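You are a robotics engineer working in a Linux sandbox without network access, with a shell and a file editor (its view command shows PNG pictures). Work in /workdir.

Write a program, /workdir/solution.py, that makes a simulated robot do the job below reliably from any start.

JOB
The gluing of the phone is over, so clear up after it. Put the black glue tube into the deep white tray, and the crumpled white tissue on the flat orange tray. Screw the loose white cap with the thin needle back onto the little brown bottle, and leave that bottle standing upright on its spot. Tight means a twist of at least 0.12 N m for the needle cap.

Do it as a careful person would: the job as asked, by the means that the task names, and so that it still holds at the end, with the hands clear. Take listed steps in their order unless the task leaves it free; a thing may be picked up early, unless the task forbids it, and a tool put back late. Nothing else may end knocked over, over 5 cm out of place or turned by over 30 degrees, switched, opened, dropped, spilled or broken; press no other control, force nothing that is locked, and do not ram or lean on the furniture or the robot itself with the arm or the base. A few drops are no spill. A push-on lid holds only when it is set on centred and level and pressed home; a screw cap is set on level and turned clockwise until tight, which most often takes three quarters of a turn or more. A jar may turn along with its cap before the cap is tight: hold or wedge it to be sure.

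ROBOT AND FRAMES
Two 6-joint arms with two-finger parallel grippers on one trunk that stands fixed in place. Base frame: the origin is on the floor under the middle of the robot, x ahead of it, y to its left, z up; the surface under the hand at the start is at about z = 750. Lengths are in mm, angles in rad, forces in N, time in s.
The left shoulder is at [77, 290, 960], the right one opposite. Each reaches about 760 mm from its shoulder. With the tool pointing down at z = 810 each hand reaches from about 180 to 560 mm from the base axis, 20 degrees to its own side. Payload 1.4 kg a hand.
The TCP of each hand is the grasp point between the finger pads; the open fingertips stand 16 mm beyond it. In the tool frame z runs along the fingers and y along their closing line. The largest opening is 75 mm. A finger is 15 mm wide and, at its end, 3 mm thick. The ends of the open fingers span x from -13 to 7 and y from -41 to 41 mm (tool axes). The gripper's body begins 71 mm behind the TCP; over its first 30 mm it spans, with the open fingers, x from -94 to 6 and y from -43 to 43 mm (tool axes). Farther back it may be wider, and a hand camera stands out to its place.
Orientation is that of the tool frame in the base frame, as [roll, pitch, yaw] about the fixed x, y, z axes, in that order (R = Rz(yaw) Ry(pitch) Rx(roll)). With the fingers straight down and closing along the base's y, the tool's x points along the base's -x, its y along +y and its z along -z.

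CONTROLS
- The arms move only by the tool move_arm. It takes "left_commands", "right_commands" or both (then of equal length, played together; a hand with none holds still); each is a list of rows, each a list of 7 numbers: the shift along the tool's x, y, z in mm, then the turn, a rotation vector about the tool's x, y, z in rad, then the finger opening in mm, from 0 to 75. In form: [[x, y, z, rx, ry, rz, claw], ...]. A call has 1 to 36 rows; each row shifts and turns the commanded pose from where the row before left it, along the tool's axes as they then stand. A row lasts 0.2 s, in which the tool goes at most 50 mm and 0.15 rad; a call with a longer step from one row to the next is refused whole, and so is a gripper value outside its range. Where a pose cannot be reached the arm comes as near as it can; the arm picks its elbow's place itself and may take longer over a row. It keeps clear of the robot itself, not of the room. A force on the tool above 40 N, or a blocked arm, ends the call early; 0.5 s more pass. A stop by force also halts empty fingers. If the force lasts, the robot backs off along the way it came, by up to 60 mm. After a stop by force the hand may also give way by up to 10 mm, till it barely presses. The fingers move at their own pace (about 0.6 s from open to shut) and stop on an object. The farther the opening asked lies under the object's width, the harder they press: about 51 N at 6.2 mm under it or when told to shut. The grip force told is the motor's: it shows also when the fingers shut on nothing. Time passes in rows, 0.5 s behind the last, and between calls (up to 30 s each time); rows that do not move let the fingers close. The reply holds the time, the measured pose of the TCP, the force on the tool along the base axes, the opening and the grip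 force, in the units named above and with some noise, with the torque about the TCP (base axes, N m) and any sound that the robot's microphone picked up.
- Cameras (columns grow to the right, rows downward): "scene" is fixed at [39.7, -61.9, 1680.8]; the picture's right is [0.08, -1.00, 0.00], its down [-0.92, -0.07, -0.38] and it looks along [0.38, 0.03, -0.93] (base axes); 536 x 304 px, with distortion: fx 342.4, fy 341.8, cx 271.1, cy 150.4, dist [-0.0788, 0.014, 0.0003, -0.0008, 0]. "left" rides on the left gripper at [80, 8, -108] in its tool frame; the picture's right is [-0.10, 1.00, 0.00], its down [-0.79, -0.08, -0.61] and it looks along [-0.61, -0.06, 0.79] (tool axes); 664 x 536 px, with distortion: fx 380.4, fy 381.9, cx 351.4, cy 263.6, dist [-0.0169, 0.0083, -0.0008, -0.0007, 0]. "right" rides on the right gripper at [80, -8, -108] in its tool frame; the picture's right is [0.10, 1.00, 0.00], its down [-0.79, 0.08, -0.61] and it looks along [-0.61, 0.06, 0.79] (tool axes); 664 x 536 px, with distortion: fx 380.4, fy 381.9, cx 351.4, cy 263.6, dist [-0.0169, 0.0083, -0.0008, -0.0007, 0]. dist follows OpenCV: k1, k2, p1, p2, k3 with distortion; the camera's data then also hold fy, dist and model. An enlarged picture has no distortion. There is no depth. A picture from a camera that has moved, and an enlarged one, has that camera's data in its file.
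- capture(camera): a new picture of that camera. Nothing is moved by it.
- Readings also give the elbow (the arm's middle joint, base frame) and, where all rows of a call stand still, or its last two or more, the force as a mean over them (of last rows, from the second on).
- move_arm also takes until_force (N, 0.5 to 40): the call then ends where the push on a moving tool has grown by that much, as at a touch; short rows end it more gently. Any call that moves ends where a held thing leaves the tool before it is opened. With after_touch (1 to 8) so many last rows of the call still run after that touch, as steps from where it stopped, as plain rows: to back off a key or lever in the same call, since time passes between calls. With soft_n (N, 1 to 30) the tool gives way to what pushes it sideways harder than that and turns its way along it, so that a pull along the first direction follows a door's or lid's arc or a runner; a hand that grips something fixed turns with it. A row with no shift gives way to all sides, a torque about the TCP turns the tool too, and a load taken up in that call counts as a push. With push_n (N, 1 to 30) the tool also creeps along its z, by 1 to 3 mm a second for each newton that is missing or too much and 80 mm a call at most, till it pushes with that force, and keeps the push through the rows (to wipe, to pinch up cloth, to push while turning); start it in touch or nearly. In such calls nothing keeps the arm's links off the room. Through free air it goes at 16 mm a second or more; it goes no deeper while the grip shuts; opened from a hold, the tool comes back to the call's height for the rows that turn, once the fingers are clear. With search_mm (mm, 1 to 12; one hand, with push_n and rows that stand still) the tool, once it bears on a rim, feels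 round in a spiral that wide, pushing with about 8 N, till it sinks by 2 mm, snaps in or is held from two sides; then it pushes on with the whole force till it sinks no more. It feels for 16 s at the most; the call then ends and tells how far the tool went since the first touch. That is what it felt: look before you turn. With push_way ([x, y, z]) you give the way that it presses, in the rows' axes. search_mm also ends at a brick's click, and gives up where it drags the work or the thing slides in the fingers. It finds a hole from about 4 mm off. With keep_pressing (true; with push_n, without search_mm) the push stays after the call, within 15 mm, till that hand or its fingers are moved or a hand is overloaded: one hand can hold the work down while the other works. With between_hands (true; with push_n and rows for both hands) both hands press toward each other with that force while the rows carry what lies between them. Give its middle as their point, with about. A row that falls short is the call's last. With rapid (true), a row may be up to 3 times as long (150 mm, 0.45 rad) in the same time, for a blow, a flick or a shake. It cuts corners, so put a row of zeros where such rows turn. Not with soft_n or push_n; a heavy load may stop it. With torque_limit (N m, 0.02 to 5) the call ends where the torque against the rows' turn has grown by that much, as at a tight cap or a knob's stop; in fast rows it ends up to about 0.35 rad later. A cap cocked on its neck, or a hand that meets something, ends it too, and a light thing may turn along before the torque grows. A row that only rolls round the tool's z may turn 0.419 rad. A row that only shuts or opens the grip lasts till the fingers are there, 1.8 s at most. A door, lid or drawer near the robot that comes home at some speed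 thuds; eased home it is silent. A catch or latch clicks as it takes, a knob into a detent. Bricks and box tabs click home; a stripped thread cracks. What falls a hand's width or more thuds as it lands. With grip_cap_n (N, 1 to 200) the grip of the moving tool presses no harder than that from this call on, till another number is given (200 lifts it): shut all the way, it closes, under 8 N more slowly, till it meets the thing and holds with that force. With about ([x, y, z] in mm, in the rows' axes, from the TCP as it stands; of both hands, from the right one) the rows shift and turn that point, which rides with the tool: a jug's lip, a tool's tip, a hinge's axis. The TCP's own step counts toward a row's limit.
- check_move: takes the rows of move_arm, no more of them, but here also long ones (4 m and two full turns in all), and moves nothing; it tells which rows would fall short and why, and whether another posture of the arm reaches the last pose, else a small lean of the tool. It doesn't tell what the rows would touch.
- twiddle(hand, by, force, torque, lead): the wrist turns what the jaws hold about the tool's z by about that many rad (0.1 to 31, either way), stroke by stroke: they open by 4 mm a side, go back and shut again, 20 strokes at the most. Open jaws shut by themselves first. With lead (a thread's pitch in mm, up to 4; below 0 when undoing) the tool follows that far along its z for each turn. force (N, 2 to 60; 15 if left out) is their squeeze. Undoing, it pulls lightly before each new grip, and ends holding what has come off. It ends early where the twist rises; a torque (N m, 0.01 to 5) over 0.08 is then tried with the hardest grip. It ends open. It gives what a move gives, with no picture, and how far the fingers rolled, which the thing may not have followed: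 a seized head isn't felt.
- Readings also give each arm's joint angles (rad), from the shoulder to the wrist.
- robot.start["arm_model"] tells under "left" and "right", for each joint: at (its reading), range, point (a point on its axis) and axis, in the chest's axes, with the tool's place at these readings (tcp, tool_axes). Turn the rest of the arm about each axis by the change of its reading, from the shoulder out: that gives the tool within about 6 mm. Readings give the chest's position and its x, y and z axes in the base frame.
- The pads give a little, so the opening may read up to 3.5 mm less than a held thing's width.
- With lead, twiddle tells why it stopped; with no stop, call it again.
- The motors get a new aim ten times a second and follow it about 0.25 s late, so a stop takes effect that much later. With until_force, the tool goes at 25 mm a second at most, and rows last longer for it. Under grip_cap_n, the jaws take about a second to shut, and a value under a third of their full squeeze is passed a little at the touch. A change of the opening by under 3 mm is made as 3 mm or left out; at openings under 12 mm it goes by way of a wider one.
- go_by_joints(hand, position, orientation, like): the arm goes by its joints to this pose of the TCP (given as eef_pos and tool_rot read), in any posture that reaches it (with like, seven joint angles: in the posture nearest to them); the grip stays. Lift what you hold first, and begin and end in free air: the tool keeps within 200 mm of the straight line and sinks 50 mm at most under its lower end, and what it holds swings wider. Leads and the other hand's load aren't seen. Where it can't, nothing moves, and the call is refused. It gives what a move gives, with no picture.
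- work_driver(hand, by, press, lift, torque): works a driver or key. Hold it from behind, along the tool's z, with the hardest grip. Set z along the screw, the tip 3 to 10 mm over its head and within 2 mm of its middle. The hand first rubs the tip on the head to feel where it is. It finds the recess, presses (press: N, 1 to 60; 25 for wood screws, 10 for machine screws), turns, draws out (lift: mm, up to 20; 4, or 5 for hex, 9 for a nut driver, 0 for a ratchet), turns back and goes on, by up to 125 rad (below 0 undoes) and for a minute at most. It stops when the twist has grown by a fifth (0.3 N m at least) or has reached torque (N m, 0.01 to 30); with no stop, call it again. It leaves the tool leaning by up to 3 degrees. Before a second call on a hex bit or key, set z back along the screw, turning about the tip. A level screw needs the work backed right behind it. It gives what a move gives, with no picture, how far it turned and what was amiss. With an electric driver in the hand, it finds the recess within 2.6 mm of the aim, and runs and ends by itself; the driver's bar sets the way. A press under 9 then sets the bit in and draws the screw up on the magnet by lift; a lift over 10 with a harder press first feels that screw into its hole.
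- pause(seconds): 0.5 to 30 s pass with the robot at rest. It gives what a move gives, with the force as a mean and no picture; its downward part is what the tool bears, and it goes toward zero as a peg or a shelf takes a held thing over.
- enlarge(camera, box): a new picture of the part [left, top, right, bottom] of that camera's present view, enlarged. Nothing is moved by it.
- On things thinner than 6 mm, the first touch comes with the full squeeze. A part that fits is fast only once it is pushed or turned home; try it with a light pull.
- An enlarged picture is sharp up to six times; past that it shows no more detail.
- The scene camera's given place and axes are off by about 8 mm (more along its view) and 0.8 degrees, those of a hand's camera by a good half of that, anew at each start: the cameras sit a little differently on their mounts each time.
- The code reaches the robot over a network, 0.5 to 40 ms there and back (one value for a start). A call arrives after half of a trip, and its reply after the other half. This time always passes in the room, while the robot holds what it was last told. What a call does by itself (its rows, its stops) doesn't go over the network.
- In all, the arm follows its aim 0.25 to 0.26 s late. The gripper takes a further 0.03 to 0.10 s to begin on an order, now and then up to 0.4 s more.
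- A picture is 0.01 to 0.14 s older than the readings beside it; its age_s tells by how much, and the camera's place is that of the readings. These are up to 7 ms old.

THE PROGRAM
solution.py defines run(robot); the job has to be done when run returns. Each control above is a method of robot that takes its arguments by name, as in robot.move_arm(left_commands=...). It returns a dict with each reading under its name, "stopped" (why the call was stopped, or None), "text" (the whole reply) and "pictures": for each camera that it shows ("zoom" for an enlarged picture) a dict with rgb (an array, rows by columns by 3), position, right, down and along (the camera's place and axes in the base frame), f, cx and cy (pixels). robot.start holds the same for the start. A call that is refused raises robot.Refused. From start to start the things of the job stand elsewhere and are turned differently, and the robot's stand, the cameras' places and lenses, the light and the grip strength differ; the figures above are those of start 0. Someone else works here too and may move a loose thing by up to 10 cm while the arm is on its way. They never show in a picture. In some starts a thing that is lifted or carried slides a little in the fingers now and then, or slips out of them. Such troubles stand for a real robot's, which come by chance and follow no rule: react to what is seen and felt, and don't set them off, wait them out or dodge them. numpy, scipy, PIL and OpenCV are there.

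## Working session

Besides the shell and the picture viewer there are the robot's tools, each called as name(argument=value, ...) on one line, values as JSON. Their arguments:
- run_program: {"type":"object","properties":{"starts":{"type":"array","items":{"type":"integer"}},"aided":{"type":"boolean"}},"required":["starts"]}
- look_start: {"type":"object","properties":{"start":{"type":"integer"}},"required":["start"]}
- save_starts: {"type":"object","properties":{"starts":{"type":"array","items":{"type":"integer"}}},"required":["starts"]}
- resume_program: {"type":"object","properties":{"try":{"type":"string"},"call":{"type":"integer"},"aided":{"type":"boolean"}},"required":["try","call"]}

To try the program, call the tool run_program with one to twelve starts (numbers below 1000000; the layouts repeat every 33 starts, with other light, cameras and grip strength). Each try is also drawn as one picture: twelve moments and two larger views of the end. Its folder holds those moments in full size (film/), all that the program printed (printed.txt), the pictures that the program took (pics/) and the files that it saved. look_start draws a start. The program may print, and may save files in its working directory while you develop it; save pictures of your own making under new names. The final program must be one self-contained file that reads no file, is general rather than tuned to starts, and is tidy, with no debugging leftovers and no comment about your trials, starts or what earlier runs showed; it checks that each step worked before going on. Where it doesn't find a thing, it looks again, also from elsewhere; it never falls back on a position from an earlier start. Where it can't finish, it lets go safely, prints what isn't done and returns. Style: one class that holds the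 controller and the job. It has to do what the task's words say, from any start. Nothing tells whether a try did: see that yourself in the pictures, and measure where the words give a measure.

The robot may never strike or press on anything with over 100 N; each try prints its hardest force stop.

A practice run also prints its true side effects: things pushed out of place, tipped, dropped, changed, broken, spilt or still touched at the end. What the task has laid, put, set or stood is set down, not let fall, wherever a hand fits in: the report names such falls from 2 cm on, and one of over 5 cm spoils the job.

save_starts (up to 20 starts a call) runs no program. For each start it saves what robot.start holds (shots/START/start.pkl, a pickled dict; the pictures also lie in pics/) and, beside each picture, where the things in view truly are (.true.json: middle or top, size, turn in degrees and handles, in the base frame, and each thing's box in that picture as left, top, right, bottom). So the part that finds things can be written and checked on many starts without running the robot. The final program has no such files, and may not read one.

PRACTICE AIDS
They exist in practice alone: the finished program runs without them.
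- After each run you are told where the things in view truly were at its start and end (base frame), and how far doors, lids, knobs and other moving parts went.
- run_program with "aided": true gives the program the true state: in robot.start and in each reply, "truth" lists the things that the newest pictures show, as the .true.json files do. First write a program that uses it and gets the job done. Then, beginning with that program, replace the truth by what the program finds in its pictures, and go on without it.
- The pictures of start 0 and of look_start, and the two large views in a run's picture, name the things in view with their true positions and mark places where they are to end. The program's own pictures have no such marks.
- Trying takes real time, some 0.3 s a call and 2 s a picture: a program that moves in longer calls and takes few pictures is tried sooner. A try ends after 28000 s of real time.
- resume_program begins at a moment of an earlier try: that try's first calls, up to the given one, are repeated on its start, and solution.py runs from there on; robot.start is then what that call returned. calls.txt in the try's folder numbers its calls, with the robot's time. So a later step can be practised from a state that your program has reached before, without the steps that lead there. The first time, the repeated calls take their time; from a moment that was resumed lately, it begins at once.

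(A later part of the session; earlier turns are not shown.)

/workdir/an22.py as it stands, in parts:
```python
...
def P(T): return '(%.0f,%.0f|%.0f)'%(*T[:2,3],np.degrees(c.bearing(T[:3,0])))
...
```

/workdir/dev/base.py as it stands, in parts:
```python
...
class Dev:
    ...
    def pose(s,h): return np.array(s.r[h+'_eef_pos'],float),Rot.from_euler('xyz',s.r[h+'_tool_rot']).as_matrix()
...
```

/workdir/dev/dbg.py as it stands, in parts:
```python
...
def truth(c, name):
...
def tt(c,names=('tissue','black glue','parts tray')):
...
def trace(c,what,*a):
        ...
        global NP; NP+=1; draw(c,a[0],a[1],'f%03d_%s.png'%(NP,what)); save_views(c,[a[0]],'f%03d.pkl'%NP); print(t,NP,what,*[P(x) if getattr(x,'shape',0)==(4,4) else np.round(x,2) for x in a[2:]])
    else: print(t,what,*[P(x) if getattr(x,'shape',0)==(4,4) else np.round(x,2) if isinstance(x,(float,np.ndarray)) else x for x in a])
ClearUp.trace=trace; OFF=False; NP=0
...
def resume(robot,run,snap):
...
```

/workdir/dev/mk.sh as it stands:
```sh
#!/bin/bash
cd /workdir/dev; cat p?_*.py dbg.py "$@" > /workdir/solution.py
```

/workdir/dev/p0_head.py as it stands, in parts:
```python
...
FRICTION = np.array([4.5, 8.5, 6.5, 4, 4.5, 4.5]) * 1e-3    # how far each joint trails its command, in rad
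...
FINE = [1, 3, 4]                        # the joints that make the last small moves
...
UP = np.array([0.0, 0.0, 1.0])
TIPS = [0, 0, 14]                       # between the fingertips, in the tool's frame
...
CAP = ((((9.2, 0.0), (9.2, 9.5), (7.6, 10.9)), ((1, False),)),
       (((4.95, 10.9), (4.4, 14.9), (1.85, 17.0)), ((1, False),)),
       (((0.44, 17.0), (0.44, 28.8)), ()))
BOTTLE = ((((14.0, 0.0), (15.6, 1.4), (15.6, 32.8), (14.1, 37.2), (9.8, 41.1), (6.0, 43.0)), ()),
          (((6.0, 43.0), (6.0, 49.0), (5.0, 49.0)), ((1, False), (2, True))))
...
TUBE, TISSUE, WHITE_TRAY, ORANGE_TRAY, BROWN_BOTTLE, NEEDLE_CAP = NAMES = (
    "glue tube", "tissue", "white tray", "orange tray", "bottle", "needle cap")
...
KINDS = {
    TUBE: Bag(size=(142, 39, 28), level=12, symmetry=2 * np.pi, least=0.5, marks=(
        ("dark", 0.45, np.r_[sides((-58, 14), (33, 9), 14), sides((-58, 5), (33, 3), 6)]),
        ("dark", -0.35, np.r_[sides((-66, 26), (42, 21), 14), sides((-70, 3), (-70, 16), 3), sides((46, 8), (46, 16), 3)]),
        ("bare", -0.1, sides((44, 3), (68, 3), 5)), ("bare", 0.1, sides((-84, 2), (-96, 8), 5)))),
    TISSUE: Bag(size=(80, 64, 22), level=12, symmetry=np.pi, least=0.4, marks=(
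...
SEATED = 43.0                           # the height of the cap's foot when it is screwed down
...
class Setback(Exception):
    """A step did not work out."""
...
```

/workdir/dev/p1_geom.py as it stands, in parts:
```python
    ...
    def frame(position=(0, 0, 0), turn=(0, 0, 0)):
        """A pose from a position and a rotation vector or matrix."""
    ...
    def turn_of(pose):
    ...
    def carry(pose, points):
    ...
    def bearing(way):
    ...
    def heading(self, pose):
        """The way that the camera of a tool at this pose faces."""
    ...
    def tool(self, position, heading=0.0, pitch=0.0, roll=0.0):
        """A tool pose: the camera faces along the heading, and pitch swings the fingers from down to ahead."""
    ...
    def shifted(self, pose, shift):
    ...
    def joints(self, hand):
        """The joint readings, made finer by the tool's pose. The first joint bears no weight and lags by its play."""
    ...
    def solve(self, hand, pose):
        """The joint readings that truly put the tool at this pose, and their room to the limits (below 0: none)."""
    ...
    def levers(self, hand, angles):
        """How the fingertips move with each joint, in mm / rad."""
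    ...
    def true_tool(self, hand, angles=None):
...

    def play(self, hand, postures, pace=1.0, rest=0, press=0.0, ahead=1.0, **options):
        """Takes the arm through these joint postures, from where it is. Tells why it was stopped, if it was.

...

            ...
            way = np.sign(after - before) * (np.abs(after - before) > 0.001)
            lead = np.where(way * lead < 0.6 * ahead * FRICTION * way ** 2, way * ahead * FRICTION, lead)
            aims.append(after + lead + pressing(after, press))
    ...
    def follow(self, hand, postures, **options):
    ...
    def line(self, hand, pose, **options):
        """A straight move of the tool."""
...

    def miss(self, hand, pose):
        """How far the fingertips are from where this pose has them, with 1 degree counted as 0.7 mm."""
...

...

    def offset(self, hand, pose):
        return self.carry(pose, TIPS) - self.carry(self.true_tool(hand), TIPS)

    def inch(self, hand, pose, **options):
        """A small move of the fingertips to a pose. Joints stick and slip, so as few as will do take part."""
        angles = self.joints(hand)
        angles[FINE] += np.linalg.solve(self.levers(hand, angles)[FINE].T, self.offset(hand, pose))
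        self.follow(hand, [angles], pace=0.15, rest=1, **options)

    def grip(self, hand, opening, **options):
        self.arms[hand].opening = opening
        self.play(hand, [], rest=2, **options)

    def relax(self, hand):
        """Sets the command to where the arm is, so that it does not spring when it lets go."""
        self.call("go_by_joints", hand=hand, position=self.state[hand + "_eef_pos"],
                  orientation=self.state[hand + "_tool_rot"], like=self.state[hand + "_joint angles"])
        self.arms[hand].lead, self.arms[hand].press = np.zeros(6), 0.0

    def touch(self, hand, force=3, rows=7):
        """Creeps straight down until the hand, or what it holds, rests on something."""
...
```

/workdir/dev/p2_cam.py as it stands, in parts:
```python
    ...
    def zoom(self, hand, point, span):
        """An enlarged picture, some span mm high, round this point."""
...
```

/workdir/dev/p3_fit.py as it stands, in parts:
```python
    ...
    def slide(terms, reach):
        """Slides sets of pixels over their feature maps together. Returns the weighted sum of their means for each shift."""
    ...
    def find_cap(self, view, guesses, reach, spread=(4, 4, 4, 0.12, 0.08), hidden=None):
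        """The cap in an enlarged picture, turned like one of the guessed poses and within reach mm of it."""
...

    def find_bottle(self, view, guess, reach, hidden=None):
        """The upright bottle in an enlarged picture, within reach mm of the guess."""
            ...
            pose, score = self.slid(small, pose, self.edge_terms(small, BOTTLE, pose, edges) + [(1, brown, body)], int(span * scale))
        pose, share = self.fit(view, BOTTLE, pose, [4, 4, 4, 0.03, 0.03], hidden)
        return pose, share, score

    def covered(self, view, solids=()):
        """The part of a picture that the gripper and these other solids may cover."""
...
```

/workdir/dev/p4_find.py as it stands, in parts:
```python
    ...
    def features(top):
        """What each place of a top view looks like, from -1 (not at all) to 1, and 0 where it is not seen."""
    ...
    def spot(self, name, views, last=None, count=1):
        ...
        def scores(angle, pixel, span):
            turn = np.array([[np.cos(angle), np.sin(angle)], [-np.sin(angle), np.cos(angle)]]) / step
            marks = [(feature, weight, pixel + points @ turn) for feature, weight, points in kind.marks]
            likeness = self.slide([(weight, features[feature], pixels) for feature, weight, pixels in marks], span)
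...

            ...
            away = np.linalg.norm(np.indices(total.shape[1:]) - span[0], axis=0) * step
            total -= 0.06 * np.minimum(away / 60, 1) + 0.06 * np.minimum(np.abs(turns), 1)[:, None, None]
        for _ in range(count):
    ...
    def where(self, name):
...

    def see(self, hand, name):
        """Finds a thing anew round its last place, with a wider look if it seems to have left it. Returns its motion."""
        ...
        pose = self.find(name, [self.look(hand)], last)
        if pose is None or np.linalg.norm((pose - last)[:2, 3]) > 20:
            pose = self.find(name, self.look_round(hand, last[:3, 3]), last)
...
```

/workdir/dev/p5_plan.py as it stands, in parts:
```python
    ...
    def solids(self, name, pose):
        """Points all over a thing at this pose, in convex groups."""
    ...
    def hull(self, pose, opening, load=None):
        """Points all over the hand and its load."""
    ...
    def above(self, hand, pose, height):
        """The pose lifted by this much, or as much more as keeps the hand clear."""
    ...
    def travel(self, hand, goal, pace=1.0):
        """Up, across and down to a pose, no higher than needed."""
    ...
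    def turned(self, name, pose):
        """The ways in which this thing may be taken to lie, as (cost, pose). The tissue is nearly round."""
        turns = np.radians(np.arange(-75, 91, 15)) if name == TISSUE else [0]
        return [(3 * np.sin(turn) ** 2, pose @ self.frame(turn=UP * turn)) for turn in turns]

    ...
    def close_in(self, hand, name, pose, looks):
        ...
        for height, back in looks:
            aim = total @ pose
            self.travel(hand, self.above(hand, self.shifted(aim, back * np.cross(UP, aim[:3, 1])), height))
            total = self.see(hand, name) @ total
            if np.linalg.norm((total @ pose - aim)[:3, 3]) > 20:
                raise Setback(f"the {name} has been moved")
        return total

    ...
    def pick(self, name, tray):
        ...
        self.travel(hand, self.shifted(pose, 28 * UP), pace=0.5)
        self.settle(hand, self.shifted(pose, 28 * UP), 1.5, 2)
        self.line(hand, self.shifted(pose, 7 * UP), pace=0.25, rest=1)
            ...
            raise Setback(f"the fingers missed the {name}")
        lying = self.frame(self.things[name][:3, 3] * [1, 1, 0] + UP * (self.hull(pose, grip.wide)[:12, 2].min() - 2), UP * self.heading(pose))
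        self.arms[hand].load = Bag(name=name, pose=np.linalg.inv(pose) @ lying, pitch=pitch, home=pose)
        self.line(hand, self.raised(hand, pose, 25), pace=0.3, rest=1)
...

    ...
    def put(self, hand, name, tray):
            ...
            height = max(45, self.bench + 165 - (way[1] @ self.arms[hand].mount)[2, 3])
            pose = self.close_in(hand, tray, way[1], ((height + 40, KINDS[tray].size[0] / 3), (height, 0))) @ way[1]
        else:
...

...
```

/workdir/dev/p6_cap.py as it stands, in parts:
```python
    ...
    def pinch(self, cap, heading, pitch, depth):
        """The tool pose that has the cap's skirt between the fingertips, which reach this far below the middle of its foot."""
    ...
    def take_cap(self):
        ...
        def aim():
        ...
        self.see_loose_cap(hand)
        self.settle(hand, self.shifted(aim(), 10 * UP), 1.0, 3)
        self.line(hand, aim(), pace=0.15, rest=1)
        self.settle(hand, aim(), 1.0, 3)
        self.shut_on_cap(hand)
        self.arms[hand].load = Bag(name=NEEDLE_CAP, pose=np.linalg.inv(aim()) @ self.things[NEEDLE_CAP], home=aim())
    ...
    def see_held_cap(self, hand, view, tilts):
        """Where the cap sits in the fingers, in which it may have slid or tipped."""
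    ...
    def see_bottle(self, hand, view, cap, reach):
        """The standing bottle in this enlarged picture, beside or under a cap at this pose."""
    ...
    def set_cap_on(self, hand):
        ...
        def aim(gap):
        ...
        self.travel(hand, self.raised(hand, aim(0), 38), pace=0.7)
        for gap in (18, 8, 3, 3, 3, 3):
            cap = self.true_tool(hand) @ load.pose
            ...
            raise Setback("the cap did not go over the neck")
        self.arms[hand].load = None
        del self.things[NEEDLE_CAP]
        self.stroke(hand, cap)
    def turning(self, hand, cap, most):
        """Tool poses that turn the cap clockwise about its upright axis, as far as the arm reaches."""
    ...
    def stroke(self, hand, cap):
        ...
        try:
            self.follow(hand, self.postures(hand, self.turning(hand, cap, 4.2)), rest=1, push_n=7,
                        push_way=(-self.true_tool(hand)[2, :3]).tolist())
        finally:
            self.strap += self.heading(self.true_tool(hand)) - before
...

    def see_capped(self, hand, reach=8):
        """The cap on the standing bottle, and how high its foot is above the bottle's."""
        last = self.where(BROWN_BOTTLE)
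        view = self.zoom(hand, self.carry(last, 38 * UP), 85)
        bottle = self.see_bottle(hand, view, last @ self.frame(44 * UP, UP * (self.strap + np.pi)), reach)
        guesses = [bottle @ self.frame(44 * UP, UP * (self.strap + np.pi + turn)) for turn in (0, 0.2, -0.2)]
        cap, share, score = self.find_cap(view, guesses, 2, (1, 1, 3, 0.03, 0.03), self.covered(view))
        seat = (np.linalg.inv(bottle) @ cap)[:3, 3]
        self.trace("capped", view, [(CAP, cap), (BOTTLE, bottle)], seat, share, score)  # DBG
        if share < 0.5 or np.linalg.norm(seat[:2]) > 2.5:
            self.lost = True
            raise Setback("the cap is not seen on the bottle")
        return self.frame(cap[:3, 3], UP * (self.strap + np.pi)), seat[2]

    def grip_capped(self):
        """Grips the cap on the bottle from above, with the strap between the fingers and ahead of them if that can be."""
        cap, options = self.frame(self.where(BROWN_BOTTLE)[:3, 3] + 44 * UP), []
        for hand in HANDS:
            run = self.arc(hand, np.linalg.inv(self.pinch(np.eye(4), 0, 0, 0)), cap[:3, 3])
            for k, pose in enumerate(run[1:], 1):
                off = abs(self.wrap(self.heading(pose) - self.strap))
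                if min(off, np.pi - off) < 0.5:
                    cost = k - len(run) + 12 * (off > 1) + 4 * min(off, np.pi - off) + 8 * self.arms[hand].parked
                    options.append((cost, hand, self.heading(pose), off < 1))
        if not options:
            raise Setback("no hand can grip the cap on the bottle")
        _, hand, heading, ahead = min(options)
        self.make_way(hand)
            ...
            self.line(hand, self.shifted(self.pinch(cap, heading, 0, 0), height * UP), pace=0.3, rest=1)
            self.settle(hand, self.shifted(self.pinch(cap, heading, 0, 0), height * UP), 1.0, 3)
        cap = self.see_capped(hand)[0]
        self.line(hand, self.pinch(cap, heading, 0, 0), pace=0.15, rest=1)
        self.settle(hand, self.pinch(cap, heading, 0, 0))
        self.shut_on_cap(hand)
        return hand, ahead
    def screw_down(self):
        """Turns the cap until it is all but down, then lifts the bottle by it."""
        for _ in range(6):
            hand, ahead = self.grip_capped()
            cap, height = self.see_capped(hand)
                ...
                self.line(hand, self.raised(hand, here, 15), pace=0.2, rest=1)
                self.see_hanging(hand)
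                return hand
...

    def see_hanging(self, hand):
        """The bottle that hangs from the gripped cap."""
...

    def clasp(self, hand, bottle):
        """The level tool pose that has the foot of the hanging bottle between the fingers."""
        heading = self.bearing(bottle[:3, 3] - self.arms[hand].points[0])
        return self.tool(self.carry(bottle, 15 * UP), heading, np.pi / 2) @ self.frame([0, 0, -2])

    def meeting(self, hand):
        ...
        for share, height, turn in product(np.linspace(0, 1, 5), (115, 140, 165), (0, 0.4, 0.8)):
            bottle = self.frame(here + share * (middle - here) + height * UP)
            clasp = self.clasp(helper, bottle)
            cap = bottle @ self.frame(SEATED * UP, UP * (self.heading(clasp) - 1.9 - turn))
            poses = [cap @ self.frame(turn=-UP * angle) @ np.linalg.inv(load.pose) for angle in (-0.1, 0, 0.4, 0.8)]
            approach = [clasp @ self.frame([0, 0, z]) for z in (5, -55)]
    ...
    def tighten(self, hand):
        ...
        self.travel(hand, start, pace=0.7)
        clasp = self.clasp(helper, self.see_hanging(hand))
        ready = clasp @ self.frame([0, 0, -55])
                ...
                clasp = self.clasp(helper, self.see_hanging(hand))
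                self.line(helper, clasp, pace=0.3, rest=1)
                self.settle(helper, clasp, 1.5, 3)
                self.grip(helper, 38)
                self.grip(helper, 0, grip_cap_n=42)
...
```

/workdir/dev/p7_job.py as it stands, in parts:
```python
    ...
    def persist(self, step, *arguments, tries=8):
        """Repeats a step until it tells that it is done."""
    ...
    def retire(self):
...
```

View /workdir/s.png

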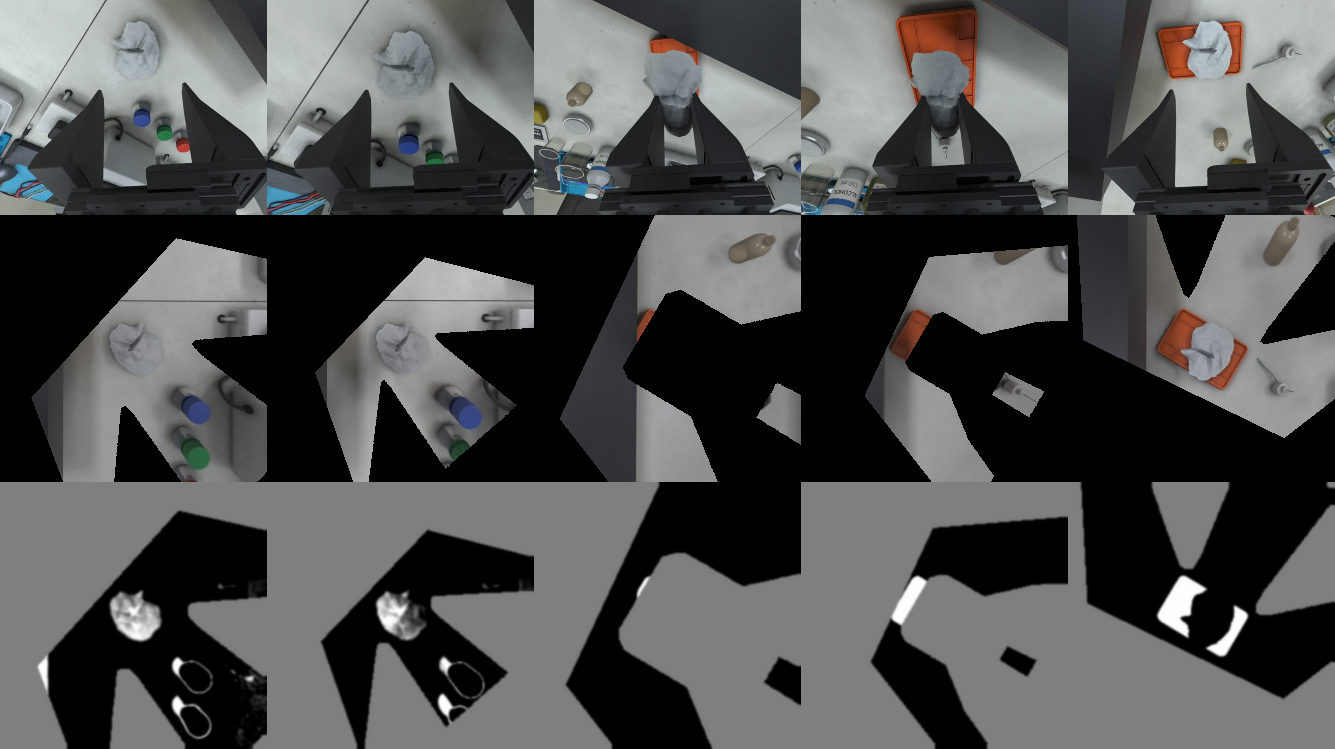

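```bash
cd /workdir; cat > /tmp/ed.py <<'E'
exec(open('/workdir/dev/sub.py').read())
sub('p1_geom.py',(', ahead=1.0',''),('0.6 * ahead * FRICTION','0.6 * FRICTION'),('way * ahead * FRICTION','way * FRICTION'))
cut('p1_geom.py','    def miss(','    def grip(','''    def offset(self, hand, pose):
        """The way from the fingertips to where this pose has them."""
        return self.carry(pose, TIPS) - self.carry(self.true_tool(hand), TIPS)

    def inch(self, hand, pose, **options):
        """A small move of the fingertips to a pose. Joints stick and slip, so as few as will do take part."""
        angles = self.joints(hand)
        angles[FINE] += np.linalg.solve(self.levers(hand, angles)[FINE].T, self.offset(hand, pose))
        self.follow(hand, [angles], pace=0.15, rest=1, **options)

    def settle(self, hand, pose, within=0.8):
        """Corrects for the joints' friction and sag until the downward fingers are at the pose."""
        for _ in range(5):
            miss = np.linalg.norm(self.offset(hand, pose) * [1, 1, 0.6])
            if miss > 5 or np.linalg.norm(self.turn_of(np.linalg.inv(pose) @ self.true_tool(hand))) > 0.025:
                self.line(hand, pose, pace=0.3, rest=1)
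            elif miss > within:
                self.inch(hand, pose)

''')
cut('p4_find.py','            marks = [(feature','        notch =','''            total = 0
            for feature, weight, points in kind.marks:
                seen = 1 if last is None else 0.1 + 0.9 * self.slide([(1, features["seen"], pixel + points @ turn)], span)
                total = total + self.slide([(weight, features[feature], pixel + points @ turn)], span) / seen
            return total

''')
sub('p4_find.py',('0.06 * np.minimum(away / 60, 1) + 0.06 *','0.1 * np.minimum(away / 60, 1) + 0.1 *'),
('if pose is None or np.linalg.norm((pose - last)[:2, 3]) > 20:','if pose is None or self.strayed(name, pose, last):'),
('    def see(self','''    def strayed(self, name, pose, last):
        corners = np.array([[1, 1, 0], [1, -1, 0], [-1, 1, 0], [-1, -1, 0]]) * KINDS[name].size / 2
        return np.linalg.norm(self.carry(pose, corners) - self.carry(last, corners), axis=1).max() > 25

    def see(self'''))
sub('p5_plan.py',('KINDS[tray].size[0] / 3)','KINDS[tray].size[0] / 2 - 45)'),
('np.arange(-75, 91, 15)','np.arange(-45, 46, 15)'),
('self.settle(hand, self.shifted(pose, 28 * UP), 1.5, 2)','self.settle(hand, self.shifted(pose, 28 * UP), 1.5)'),
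('''        lying = self.frame(self.things[name][:3, 3] * [1, 1, 0] + UP * (self.hull(pose, grip.wide)[:12, 2].min() - 2), UP * self.heading(pose))
''','''        lying = self.shifted(self.things[name], UP * (self.hull(pose, grip.wide)[:12, 2].min() - 2 - self.bench))
'''),
('''            aim = total @ pose
            self.travel(hand, self.above(hand, self.shifted(aim, back * np.cross(UP, aim[:3, 1])), height))
            total = self.see(hand, name) @ total
            if np.linalg.norm((total @ pose - aim)[:3, 3]) > 20:
''','''            aim, last = total @ pose, self.where(name)
            self.travel(hand, self.above(hand, self.shifted(aim, back * np.cross(UP, aim[:3, 1])), height))
            total = self.see(hand, name) @ total
            if self.strayed(name, self.things[name], last):
'''))
sub('p6_cap.py',('''        self.settle(hand, self.shifted(aim(), 10 * UP), 1.0, 3)
        self.line(hand, aim(), pace=0.15, rest=1)
        self.settle(hand, aim(), 1.0, 3)
''','''        self.settle(hand, self.shifted(aim(), 10 * UP), 1.2)
        self.line(hand, aim(), pace=0.15, rest=1)
        self.settle(hand, aim(), 1.0)
'''))
cut('p6_cap.py','        for gap in (18, 8, 3','        self.arms[hand].load = None\n        del','''        for gap in (18, 8, *[3] * 9):
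            cap = self.true_tool(hand) @ load.pose
            view = self.zoom(hand, (self.carry(cap, 15 * UP) + neck - 25 * UP) / 2, 80 + (cap[2, 3] - neck[2]) / 2)
            cap = self.see_held_cap(hand, view, (0, 4, -4, 8, -8))
            neck = self.carry(self.see_bottle(hand, view, cap, 12), 49 * UP)
            aside, over = np.linalg.norm((cap[:3, 3] - neck)[:2]), cap[2, 3] - neck[2]
            self.trace("over", cap[:3, 3] - neck, np.degrees(np.arccos(cap[2, 2])))  # DBG
            if over < -1.8 and aside < 1.5:
                break
            if 1 < over < 5 and aside < 1 and cap[2, 2] > 0.999:
                self.inch(hand, aim(-5))
            else:
                self.settle(hand, aim(gap), 0.6)
        else:
            self.line(hand, self.shifted(self.true_tool(hand), 20 * UP), pace=0.3, rest=1)
            raise Setback("the cap does not go over the neck")
''')
cut('p6_cap.py','''        try:
            self.follow(hand, self.postures(hand, self.turning''','        finally:','''        try:
            postures = self.postures(hand, self.turning(hand, cap, 4.2))
            self.follow(hand, [self.joints(hand)], pace=0.1, rest=1, press=PRESS)
            self.follow(hand, postures, rest=1, press=PRESS)
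''')
sub('p0_head.py',('TWIST = ','PRESS = 6                               # in N, what keeps the standing bottle from turning along with its cap\nTWIST = '))
cut('p6_cap.py','    def see_capped(','    def grip_capped','''    def see_capped(self, hand, reach=8):
        """The cap on the bottle, which stands or hangs from this hand, and how high its foot is above the bottle's."""
        load = self.arms[hand].load
        if load:
            guess = self.true_tool(hand) @ load.pose
            self.strap = self.bearing(-guess[:3, 0])
        else:
            guess = self.where(BROWN_BOTTLE) @ self.frame(SEATED * UP, UP * (self.strap + np.pi))
        view = self.zoom(hand, self.carry(guess, -5 * UP), 85)
        if load:
            bottle = self.find_bottle(view, self.carry(guess, -SEATED * UP), reach, self.covered(view, self.solids(NEEDLE_CAP, guess)), 0.1)[0]
        else:
            bottle = self.see_bottle(hand, view, guess, reach)
        guesses = [bottle @ self.frame(44 * UP, UP * (self.strap + np.pi + turn)) for turn in (0, 0.2, -0.2)]
        cap, share, score = self.find_cap(view, guesses, 2, (1, 1, 3, 0.03, 0.03), self.covered(view))
        seat = (np.linalg.inv(bottle) @ cap)[:3, 3]
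        self.trace("capped", view, [(CAP, cap), (BOTTLE, bottle)], seat, share, score, (np.linalg.inv(view.tool) @ cap)[:3, 2:].T.ravel())  # DBG
        if share < 0.5 or np.linalg.norm(seat[:2]) > 2.5 or seat[2] > 47.5:
            self.lost = True
            raise Setback("the cap is not seen on the bottle")
        if load:
            cap = bottle @ self.frame(seat[2] * UP, UP * (self.strap + np.pi))
            load.pose = np.linalg.inv(view.tool) @ cap
            return cap, seat[2]
        return self.frame(cap[:3, 3], UP * (self.strap + np.pi)), seat[2]

''')
sub('p3_fit.py',('def find_bottle(self, view, guess, reach, hidden=None):','def find_bottle(self, view, guess, reach, hidden=None, lean=0.03):'),('[4, 4, 4, 0.03, 0.03], hidden','[4, 4, 4, lean, lean], hidden'))
cut('p6_cap.py','    def see_hanging(','    def clasp(','')
sub('p6_cap.py',('self.clasp(helper, self.see_hanging(hand))','self.clasp(helper, self.see_capped(hand)[0])'),('self.see_hanging(hand)','self.see_capped(hand)'),
('def clasp(self, hand, bottle):','def clasp(self, hand, cap):'),
('''has the foot of the hanging bottle between''','''has the foot of the bottle that hangs from this cap between'''),
('''self.bearing(bottle[:3, 3] - self.arms[hand].points[0])
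        return self.tool(self.carry(bottle, 15 * UP),''','''self.bearing(cap[:3, 3] - self.arms[hand].points[0])
        return self.tool(self.carry(cap, (15 - SEATED) * UP),'''),
('''            bottle = self.frame(here + share * (middle - here) + height * UP)
            clasp = self.clasp(helper, bottle)
            cap = bottle @ self.frame(SEATED * UP, UP * (self.heading(clasp) - 1.9 - turn))
''','''            cap = self.frame(here + share * (middle - here) + (height + SEATED) * UP)
            clasp = self.clasp(helper, cap)
            cap = cap @ self.frame(turn=UP * (self.heading(clasp) - 1.9 - turn))
'''),
('''                self.settle(helper, clasp, 1.5, 3)
''','''                self.line(helper, clasp, pace=0.3, rest=1)
'''),
('''            self.settle(hand, self.shifted(self.pinch(cap, heading, 0, 0), height * UP), 1.0, 3)
''',''),('''        cap = self.see_capped(hand)[0]
        self.line(hand, self.pinch(cap, heading, 0, 0), pace=0.15, rest=1)
        self.settle(hand, self.pinch(cap, heading, 0, 0))
''','''        cap = self.see_capped(hand)[0]
        self.settle(hand, self.pinch(cap, heading, 0, 0), 0.7)
'''),('for _ in range(6):\n            hand, ahead','for _ in range(8):\n            hand, ahead'))
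sub('dbg.py',('''    else: print(t,what,*[P(x)''','''    elif what in('stroke','twist') and 'truth' in c.state: print(t,what,*a); tt(c,('needle',))
    else: print(t,what,*[P(x)'''))
E
python /tmp/ed.py; python an22.py; python an20.py; cat > dev/r1.py <<'E'
def run(robot):
    c=resume(robot,'025_start0','f007'); print(c.persist(c.attend,c.cap_bottle,tries=3)); c.retire()
E
dev/mk.sh r1.py
```

```text
[('0.73', '(252,243|35)'), ('0.42', '(239,244|36)'), ('0.46', '(266,247|-2)')]
[('0.58', '(250,241|39)'), ('0.46', '(244,354|34)'), ('0.41', '(356,242|34)')]
[('0.58', '(237,-112|21)'), ('0.57', '(245,-125|39)'), ('0.58', '(210,-97|108)')]
[('0.67', '(232,-104|28)'), ('0.52', '(205,-119|26)'), ('0.55', '(149,-148|27)')]
[('0.69', '(230,-103|32)'), ('0.43', '(139,-37|26)'), ('0.42', '(199,-7|26)')]
[('0.56', '(508,34|90)'), ('0.32', '(671,-232|-86)'), ('0.28', '(567,-379|83)'), ('0.28', '(704,-365|3)')] 1.7
[('0.49', '(512,32|90)'), ('0.42', '(562,36|96)'), ('0.40', '(538,31|112)'), ('0.33', '(513,7|90)')] 0.6
[('0.60', '(514,37|90)'), ('0.61', '(514,15|90)'), ('0.61', '(514,60|90)'), ('0.60', '(514,-6|90)')] 0.6
[('0.54', '(519,43|91)'), ('0.47', '(532,26|90)'), ('0.43', '(532,72|91)'), ('0.53', '(474,-1|179)')] 0.6
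[('0.48', '(515,38|90)'), ('0.42', '(528,73|89)'), ('0.40', '(534,41|94)'), ('0.32', '(547,77|94)')] 0.6
[('0.62', '(513,44|90)'), ('0.49', '(390,-7|89)'), ('0.49', '(392,64|89)'), ('0.48', '(391,17|89)')] 0.6
```

resume_program(try="025_start0", call=129, aided=true)

```text
start 0: the program ran to its end; ended at 437 s after 146 calls; force stops 0; side effects: none; picture: runs/030_start0/film.png
truly, at the start (base frame, mm): black glue tube middle [321.0, 116.0, 760.0], turned -154.0 degrees; white tray top [521.0, 33.0, 753.0], turned 90.0 degrees; crumpled tissue middle [262.0, 240.0, 758.0]; silicone parts tray middle [238.0, -104.0, 755.0], turned 30.0 degrees; needle bottle middle [347.0, -251.0, 774.0], turned 59.0 degrees; cap of the black glue tube middle [270.0, 146.0, 766.0], turned -154.0 degrees; lid middle [538.0, -173.0, 860.0], turned -90.0 degrees; power supply plug middle [455.0, 225.0, 783.0], turned 90.0 degrees; alcohol pad tin middle [455.0, -255.0, 757.0], turned 90.0 degrees; needle cap middle [345.0, -63.0, 763.0], turned 93.0 degrees; lid middle [340.0, 320.0, 782.0], turned 90.0 degrees; alcohol bottle middle [538.0, -173.0, 806.0], turned -90.0 degrees; lid middle [552.0, -114.0, 831.0], turned -90.0 degrees; cleaning sponge middle [450.0, -350.0, 761.0]; solder paste jar middle [340.0, 320.0, 767.0], turned 90.0 degrees; big plastic cup middle [550.0, -239.0, 785.0], turned 90.0 degrees
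truly, at the end (base frame, mm): black glue tube middle [522.0, 44.0, 764.0], turned -41.0 degrees; white tray top [521.0, 33.0, 753.0], turned 90.0 degrees; crumpled tissue middle [246.0, -97.0, 766.0]; silicone parts tray middle [238.0, -104.0, 755.0], turned 30.0 degrees; needle bottle middle [336.0, -262.0, 774.0], turned 82.0 degrees; needle cap middle [356.0, -267.0, 798.0], turned -164.0 degrees; lid middle [340.0, 320.0, 782.0], turned 90.0 degrees; lid middle [340.0, 380.0, 782.0], turned 90.0 degrees; solder paste jar middle [340.0, 320.0, 767.0], turned 90.0 degrees; solder mask jar middle [340.0, 380.0, 767.0], turned 90.0 degrees; lid middle [340.0, 440.0, 782.0], turned 90.0 degrees; tip cleaner jar middle [340.0, 440.0, 767.0], turned 90.0 degrees; cleaning sponge middle [450.0, -350.0, 761.0]; power supply plug middle [455.0, 225.0, 783.0], turned 90.0 degrees; bench power supply middle [487.0, 368.0, 803.0], turned 90.0 degrees; alcohol pad tin middle [455.0, -255.0, 757.0], turned 90.0 degrees
 [774.0, 824.0]
305.0 34 bottle [ 333.94 -258.22  744.75] 0.98 1.26
305.0 35 capped [ 0.07  0.28 44.4 ] 0.96 2.41 [-0.   -0.02 -1.    1.02  0.47 15.55]
316.2 36 bottle [ 333.32 -259.58  743.92] 0.99 1.38
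316.2 37 capped [-0.03 -0.1  44.3 ] 0.85 2.66 [-0.01 -0.01 -1.    0.21 -1.25 60.64]
317.7 38 bottle [ 333.05 -259.41  744.4 ] 0.97 1.44
317.7 39 capped [ 0.03 -0.04 44.12] 0.86 2.59 [-0.01 -0.01 -1.    1.18 -1.29 29.89]
318.9 40 bottle [ 333.36 -259.82  744.26] 0.98 1.42
318.9 41 capped [ 0.01 -0.01 44.07] 0.81 2.57 [-0.01 -0.01 -1.   -0.16 -1.6  19.84]
326.1 grip (335,-259,60|h70 p-0 r0) 17.2 50.7 [-0.1, -0.2, 1.6]
326.1 42 bottle [ 333.71 -259.63  744.21] 0.93 1.36
326.1 43 capped [-0.01  0.05 44.26] 0.86 2.34 [-0.01 -0.01 -1.    0.89  0.42 14.99]
334.7 stroke -177.26809675187184
     needle bottle [336.0, -262.0, 774.0] -107.0 0 [750.0, 799.0]
     needle cap [327.0, -280.0, 798.0] 97.0 1 [774.0, 823.0]
335.4 44 bottle [ 328.88 -260.96  744.71] 0.96 1.33
335.4 45 capped [ 0.09  0.23 44.13] 0.93 2.49 [-0.01 -0.01 -1.    1.03  0.4  14.75]
337.0 46 capped [ 0.13  0.3  44.18] 0.96 2.47 [-0.01 -0.01 -1.    1.12  0.41 14.66]
348.5 47 capped [-0.    0.02 43.8 ] 0.93 2.34 [-0.01 -0.01 -1.    0.8   0.41 15.08]
356.5 48 capped [ 0.07  0.07 43.68] 0.94 2.42 [-0.01 -0.01 -1.    0.68  0.43 15.24]
362.5 grip (328,-259,154|h-65 p90 r-0) 30.0 39.6 [-1.5, 2.4, 0.6]
375.0 twist None -67.06772586831956 [0.04, -0.12, 0.29] [-0.06, 0.05, -0.19]
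     needle bottle [332.0, -263.0, 912.0] 26.0 1 [887.0, 937.0]
     needle cap [345.0, -277.0, 936.0] 165.0 1 [911.0, 961.0]
Setback: it found no way there; nothing moved
391.1 49 capped [-0.23 -0.15 43.62] 0.93 2.38 [ 0.   -0.   -1.    0.77  0.39 15.22]
399.1 50 capped [-0.2  -0.14 43.57] 0.92 2.42 [ 0.   -0.   -1.    0.75  0.4  15.25]
404.8 grip (335,-259,154|h-64 p90 r0) 30.0 39.9 [-2.7, 1.9, 2.1]
413.4 twist stopped in row 21 (right hand): the torque grew by the amount asked; the commanded pose is now the measured one -34.641905976533806 [0.02, 0.01, 0.03] [0.02, 0.01, 0.03]
     needle bottle [335.0, -261.0, 911.0] 85.0 1 [886.0, 936.0]
     needle cap [355.0, -266.0, 935.0] -162.0 1 [909.0, 960.0]
Setback: it found no way there; nothing moved
423.9 51 capped [ 0.3   0.04 43.02] 0.89 2.51 [ 0.   -0.   -1.    0.74  0.42 15.46]
430.2 touch (329,-261,60|h-10 p-1 r-0) 17.2 51.2 [0.8, 0.1, 2.1]
434.1 52 bottle [ 327.98 -260.95  744.25] 1.0 1.31
434.1 53 capped [ 0.82 -0.02 40.99] 0.72 2.58 [-0.03  0.   -1.   -0.76  0.69 63.56]
True
```

```bash
cd /workdir; head -n 66 runs/030_start0/printed.txt | grep -v " held \| bottle \[ "
```

```text
214.4 over [ 2.43 -2.2  34.99] 0.4
219.4 over [ 0.75 -0.19 17.27] 0.55
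224.6 over [-0.16 -0.77  7.62] 0.23
229.8 over [ 0.8  -0.4   2.62] 0.32
231.1 over [ 1.44 -0.33 -0.13] 0.72
233.3 over [0.06 0.16 1.81] 0.87
234.8 over [-0.03 -0.08 -2.93] 1.28
244.8 stroke -205.99330023607084
     needle bottle [341.0, -255.0, 775.0] -104.0 2 [750.0, 800.0]
     needle cap [338.0, -234.0, 800.0] -49.0 2 [774.0, 826.0]
257.1 17 capped [ 0.11 -0.25 45.87] 0.85 2.61 [-0.   -0.01 -1.    5.95  4.68 58.23]
258.6 19 capped [ 0.07 -0.16 45.85] 0.83 2.57 [ 0.   -0.01 -1.    2.89 -1.64 29.36]
259.7 21 capped [ 0.06 -0.13 45.82] 0.86 2.54 [ 0.   -0.01 -1.    2.02 -2.51 19.27]
267.2 grip (333,-257,61|h-251 p0 r0) 17.2 50.9 [-1.6, -0.4, 0.4]
267.2 23 capped [-0.07 -0.04 45.54] 0.88 2.2 [-0.01  0.03 -1.    0.9   0.26 13.81]
277.8 stroke -217.22151858669312
     needle bottle [341.0, -256.0, 775.0] 73.0 1 [750.0, 799.0]
     needle cap [330.0, -274.0, 800.0] 92.0 1 [775.0, 825.0]
278.5 25 capped [ 0.03 -0.   45.49] 0.97 2.21 [-0.    0.02 -1.    0.91  0.26 13.72]
289.7 27 capped [-0.01 -0.03 45.53] 0.83 2.42 [-0.01 -0.01 -1.    1.94 -0.32 59.77]
291.2 29 capped [ 0.01  0.01 45.35] 0.85 2.47 [-0.01 -0.   -1.    1.16 -2.79 28.81]
292.4 31 capped [-0.   -0.06 45.48] 0.84 2.45 [-0.01 -0.01 -1.    0.61 -2.08 18.39]
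295.8 grip (335,-256,62|h70 p-0 r-1) 17.2 51.2 [-1.6, -0.5, 0.1]
295.8 33 capped [ 0.09  0.3  45.3 ] 0.87 2.31 [-0.01 -0.02 -1.    0.75  0.49 15.97]
304.3 stroke -177.64127380664516
     needle bottle [341.0, -259.0, 775.0] 54.0 2 [750.0, 800.0]
     needle cap [349.0, -241.0, 799.0] -86.0 2 [774.0, 824.0]
305.0 35 capped [ 0.07  0.28 44.4 ] 0.96 2.41 [-0.   -0.02 -1.    1.02  0.47 15.55]
316.2 37 capped [-0.03 -0.1  44.3 ] 0.85 2.66 [-0.01 -0.01 -1.    0.21 -1.25 60.64]
317.7 39 capped [ 0.03 -0.04 44.12] 0.86 2.59 [-0.01 -0.01 -1.    1.18 -1.29 29.89]
318.9 41 capped [ 0.01 -0.01 44.07] 0.81 2.57 [-0.01 -0.01 -1.   -0.16 -1.6  19.84]
326.1 grip (335,-259,60|h70 p-0 r0) 17.2 50.7 [-0.1, -0.2, 1.6]
326.1 43 capped [-0.01  0.05 44.26] 0.86 2.34 [-0.01 -0.01 -1.    0.89  0.42 14.99]
334.7 stroke -177.26809675187184
     needle bottle [336.0, -262.0, 774.0] -107.0 0 [750.0, 799.0]
     needle cap [327.0, -280.0, 798.0] 97.0 1 [774.0, 823.0]
```

View /workdir/runs/030_start0/film.png

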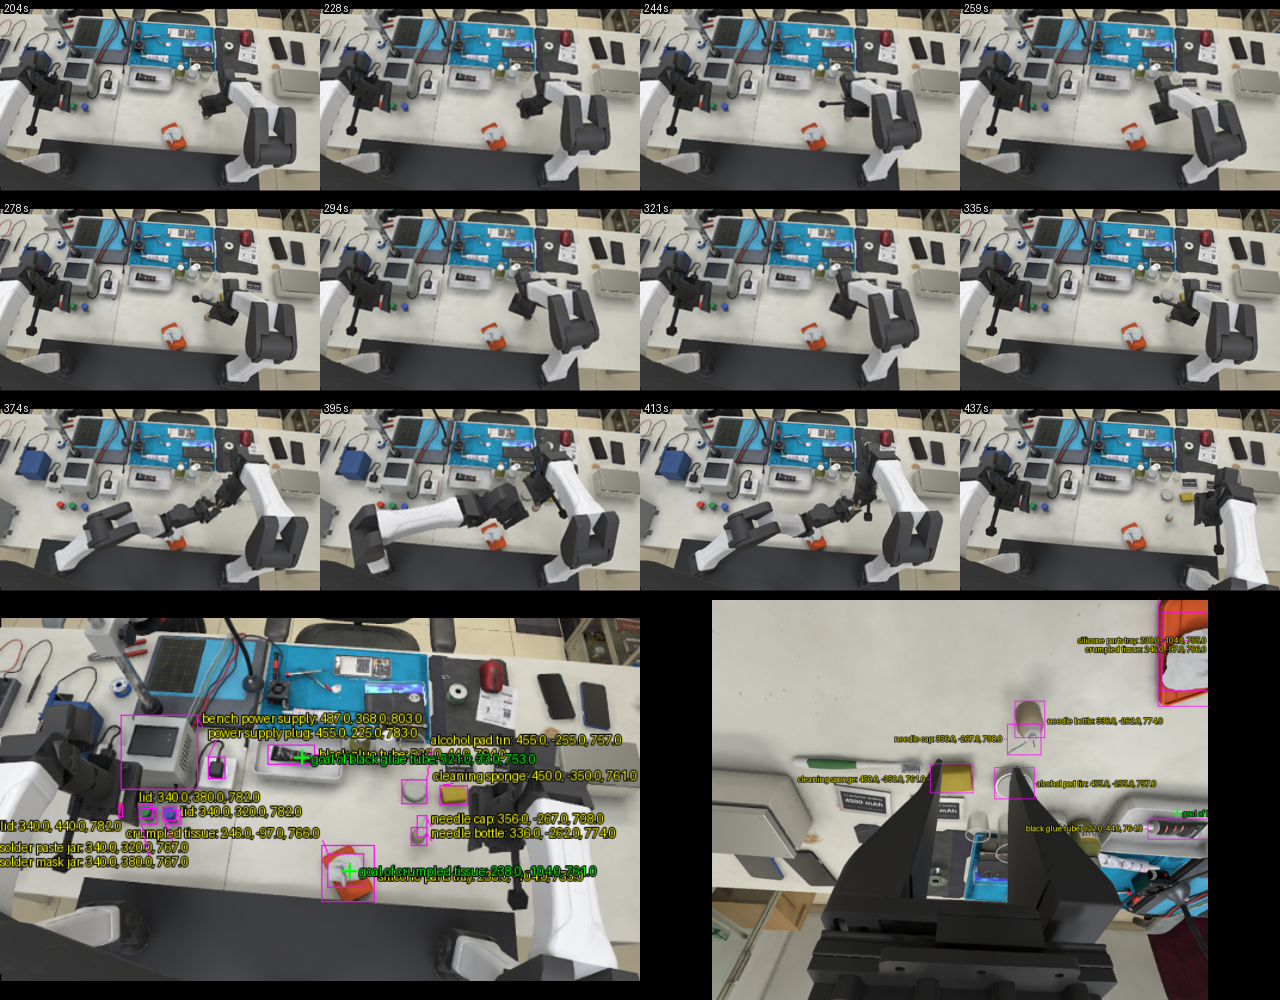

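```bash
cd /workdir; grep -n " 35[5-8]\." runs/030_start0/calls.txt; cp runs/025_start0/{start,survey}.pkl runs/030_start0/; cat > dev/e19.py <<'E'
def run(robot):
    c=resume(robot,'030_start0','f048'); h,o='right','left'
    clasp=c.clasp(o,c.see_capped(h)[0]); ready=clasp@c.frame([0,0,-55]); start=c.true_tool(h)
    for rep in range(2):
        clasp=c.clasp(o,c.see_capped(h)[0])
        c.line(o,clasp,pace=.3,rest=1); c.line(o,clasp,pace=.3,rest=1); c.grip(o,38); c.grip(o,0,grip_cap_n=50)
        for q in c.postures(h,c.turning(h,c.true_tool(h)@c.arms[h].load.pose,1.3)):
            st=c.play(h,[q],pace=.5,rest=3); s=c.state; txt=s['text']
            c.state.update(robot.capture(camera='scene'))
            b,k=truth(c,'needle bottle'),truth(c,'needle cap')
            print('%.1f'%np.degrees(c.heading(c.true_tool(h))),s[h+'_torque'][2],s[o+'_torque'][2],s[h+'_ft_force'],b and k and (b['yaw'],(k['yaw']-b['yaw'])%360),st or '',[l for l in txt.split('\n') if 'sound' in l.lower() or 'heard' in l.lower()] or '')
        c.grip(o,60); c.line(o,ready,pace=.4,rest=1); c.line(h,start,pace=.7,rest=1)
    print(txt); print(list(c.state))
E
dev/mk.sh e19.py
```

```text
235:235 356.5 s move_arm
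236:236 356.5 s enlarge
237:237 358.4 s move_arm
```

resume_program(try="030_start0", call=236, aided=true)

```text
start 0: the program crashed; ended at 365 s after 1 calls; force stops 0; side effects: needle bottle is still touched; needle bottle/cap is still touched; picture: runs/031_start0/film.png
truly, at the start (base frame, mm): black glue tube middle [321.0, 116.0, 760.0], turned -154.0 degrees; white tray top [521.0, 33.0, 753.0], turned 90.0 degrees; crumpled tissue middle [262.0, 240.0, 758.0]; silicone parts tray middle [238.0, -104.0, 755.0], turned 30.0 degrees; needle bottle middle [347.0, -251.0, 774.0], turned 59.0 degrees; cap of the black glue tube middle [270.0, 146.0, 766.0], turned -154.0 degrees; lid middle [538.0, -173.0, 860.0], turned -90.0 degrees; power supply plug middle [455.0, 225.0, 783.0], turned 90.0 degrees; alcohol pad tin middle [455.0, -255.0, 757.0], turned 90.0 degrees; needle cap middle [345.0, -63.0, 763.0], turned 93.0 degrees; lid middle [340.0, 320.0, 782.0], turned 90.0 degrees; alcohol bottle middle [538.0, -173.0, 806.0], turned -90.0 degrees; lid middle [552.0, -114.0, 831.0], turned -90.0 degrees; cleaning sponge middle [450.0, -350.0, 761.0]; solder paste jar middle [340.0, 320.0, 767.0], turned 90.0 degrees; big plastic cup middle [550.0, -239.0, 785.0], turned 90.0 degrees
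truly, at the end (base frame, mm): black glue tube middle [522.0, 44.0, 764.0], turned -41.0 degrees; white tray top [521.0, 33.0, 753.0], turned 90.0 degrees; crumpled tissue middle [246.0, -97.0, 766.0]; silicone parts tray middle [238.0, -104.0, 755.0], turned 30.0 degrees; needle bottle middle [340.0, -256.0, 913.0], turned 108.0 degrees; needle cap middle [359.0, -249.0, 937.0], turned -126.0 degrees; alcohol pad tin middle [455.0, -255.0, 757.0], turned 90.0 degrees; cleaning sponge middle [450.0, -350.0, 761.0]; lid middle [538.0, -173.0, 860.0], turned -90.0 degrees; alcohol bottle middle [538.0, -173.0, 806.0], turned -90.0 degrees; big plastic cup middle [550.0, -239.0, 785.0], turned 90.0 degrees; lid middle [552.0, -114.0, 831.0], turned -90.0 degrees; small plastic cup middle [548.0, -300.0, 770.0], turned 90.0 degrees; flux bottle middle [552.0, -114.0, 791.0], turned -90.0 degrees; spare battery middle [535.0, -370.0, 752.0], turned 94.0 degrees; cap of the black glue tube middle [514.0, -16.0, 770.0], turned -41.0 degrees
356.5 1 capped [ 5.06  4.66 42.87] 0.85 2.21 [-0.   -0.   -1.   -7.12  0.44 15.94]
Traceback (most recent call last):
  File "solution.py", line 1585, in run
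    clasp=c.clasp(o,c.see_capped(h)[0]); ready=clasp@c.frame([0,0,-55]); start=c.true_tool(h)
                    ~~~~~~~~~~~~^^^
  File "solution.py", line 1272, in see_capped
    raise Setback("the cap is not seen on the bottle")
<run_path>.Setback: the cap is not seen on the bottle
```

resume_program(try="030_start0", call=235, aided=true)

```text
start 0: the program ran to its end; ended at 426 s after 65 calls; force stops 0; side effects: needle bottle is still touched; needle bottle/cap is still touched; picture: runs/032_start0/film.png
truly, at the start (base frame, mm): black glue tube middle [321.0, 116.0, 760.0], turned -154.0 degrees; white tray top [521.0, 33.0, 753.0], turned 90.0 degrees; crumpled tissue middle [262.0, 240.0, 758.0]; silicone parts tray middle [238.0, -104.0, 755.0], turned 30.0 degrees; needle bottle middle [347.0, -251.0, 774.0], turned 59.0 degrees; cap of the black glue tube middle [270.0, 146.0, 766.0], turned -154.0 degrees; lid middle [538.0, -173.0, 860.0], turned -90.0 degrees; power supply plug middle [455.0, 225.0, 783.0], turned 90.0 degrees; alcohol pad tin middle [455.0, -255.0, 757.0], turned 90.0 degrees; needle cap middle [345.0, -63.0, 763.0], turned 93.0 degrees; lid middle [340.0, 320.0, 782.0], turned 90.0 degrees; alcohol bottle middle [538.0, -173.0, 806.0], turned -90.0 degrees; lid middle [552.0, -114.0, 831.0], turned -90.0 degrees; cleaning sponge middle [450.0, -350.0, 761.0]; solder paste jar middle [340.0, 320.0, 767.0], turned 90.0 degrees; big plastic cup middle [550.0, -239.0, 785.0], turned 90.0 degrees
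truly, at the end (base frame, mm): black glue tube middle [522.0, 44.0, 764.0], turned -41.0 degrees; white tray top [521.0, 33.0, 753.0], turned 90.0 degrees; crumpled tissue middle [246.0, -97.0, 766.0]; silicone parts tray middle [238.0, -104.0, 755.0], turned 30.0 degrees; needle bottle middle [337.0, -259.0, 914.0], turned 161.0 degrees; needle cap middle [350.0, -245.0, 937.0], turned -102.0 degrees; alcohol pad tin middle [455.0, -255.0, 757.0], turned 90.0 degrees; lid middle [538.0, -173.0, 860.0], turned -90.0 degrees; cleaning sponge middle [450.0, -350.0, 761.0]; alcohol bottle middle [538.0, -173.0, 806.0], turned -90.0 degrees; big plastic cup middle [550.0, -239.0, 785.0], turned 90.0 degrees; lid middle [552.0, -114.0, 831.0], turned -90.0 degrees; small plastic cup middle [548.0, -300.0, 770.0], turned 90.0 degrees; flux bottle middle [552.0, -114.0, 791.0], turned -90.0 degrees; spare battery middle [535.0, -370.0, 752.0], turned 94.0 degrees; cap of the black glue tube middle [514.0, -16.0, 770.0], turned -41.0 degrees
5, -0.3, -2.3] (28.0, 187.0)  
4.4 0.14 -0.04 [3.1, 1.1, 1.3] (28.0, 181.0)  
-1.2 0.15 0.01 [4.1, 0.8, 0.3] (28.0, 176.0)  
-6.9 0.19 -0.12 [-1.2, 0.8, -1.5] (27.0, 171.0)  
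-12.7 0.22 -0.14 [-4.5, 0.9, -2.4] (27.0, 165.0)  
-19.0 0.23 -0.08 [3.1, 1.5, 0.5] (27.0, 159.0)  
-24.3 0.23 -0.11 [3.8, 1.5, -0.3] (27.0, 154.0)  
-29.8 0.21 -0.06 [3.6, 1.3, -0.1] (27.0, 148.0)  
-36.0 0.21 -0.11 [3.7, 0.2, 0.5] (27.0, 142.0)  
-41.4 0.25 -0.17 [3.7, 0.2, 0.6] (27.0, 137.0)  
396.3 3 capped [-0.05 -0.02 43.32] 0.95 2.41 [ 0.01 -0.   -1.    0.69  0.38 15.39]
22.6 0.24 -0.12 [-0.6, 0.5, -2.0] (94.0, 134.0)  
15.4 0.22 -0.16 [-3.7, -0.6, -1.6] (94.0, 127.0)  
9.9 0.25 -0.19 [-1.9, -0.2, -1.7] (94.0, 121.0)  
4.4 0.25 -0.19 [1.2, 1.0, -1.4] (94.0, 116.0)  
-1.6 0.3 -0.25 [0.4, -0.2, -1.0] (94.0, 110.0)  
-7.5 0.36 -0.22 [4.3, -0.3, 0.5] (94.0, 105.0)  
-13.0 0.36 -0.26 [-0.7, -1.1, 0.6] (94.0, 100.0)  
-18.6 0.46 -0.26 [3.5, -0.6, 0.7] (94.0, 96.0)  
-24.2 0.52 -0.38 [1.4, -0.3, 0.9] (93.0, 97.0)  
-31.7 0.42 -0.34 [2.3, -0.7, 1.4] (93.0, 97.0)  
-36.8 0.4 -0.28 [1.3, -1.3, 1.4] (94.0, 96.0)  
-42.3 0.39 -0.32 [3.6, -2.9, 1.1] (94.0, 96.0)  
t: 419.9
left_eef_pos: [323.1, -266.6, 918.4]
left_tool_rot: [0.139, 1.52, -0.999]
left_ft_force: [0.0, 3.6, 1.8]
left_mean force: [-0.39, 3.61, 1.74]
left_torque: [-0.12, -0.01, -0.32]
left_opening: 29.7
left_gripper_force: 51.0
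left_joint angles: [1.136, 0.829, 0.0, 1.826, -1.134, 1.567, -0.007]
left_elbow: [150.1, 105.0, 1138.0]
right_eef_pos: [333.8, -264.0, 947.9]
right_tool_rot: [3.134, 0.017, 2.362]
right_ft_force: [3.6, -2.9, 1.1]
right_mean force: [4.27, -1.94, 0.83]
right_torque: [0.06, 0.05, 0.39]
right_opening: 17.2
right_gripper_force: 50.9
right_joint angles: [0.021, 0.117, 0.0, 1.826, 1.182, 1.578, 0.801]
right_elbow: [110.8, -299.1, 1222.1]
right joints allow a turn about the tool's z of: [1.222, -3.142]
chest position: [0.2, 0.1, 959.9]
chest axes: [[1.0, 0.0, 0.0], [0.0, 1.0, 0.0], [0.0, 0.0, 1.0]]
['stopped', 'text', 't', 'left_eef_pos', 'left_tool_rot', 'left_ft_force', 'left_torque', 'left_opening', 'left_gripper_force', 'left_joint angles', 'left_elbow', 'right_eef_pos', 'right_tool_rot', 'right_ft_force', 'right_torque', 'right_opening', 'right_gripper_force', 'right_joint angles', 'right_elbow', 'chest position', 'chest axes', 'truth', 'pictures', 'arm_model', "left joints allow a turn about the tool's z of", 'left_mean force', 'right_mean force', "right joints allow a turn about the tool's z of", 'taken']
```

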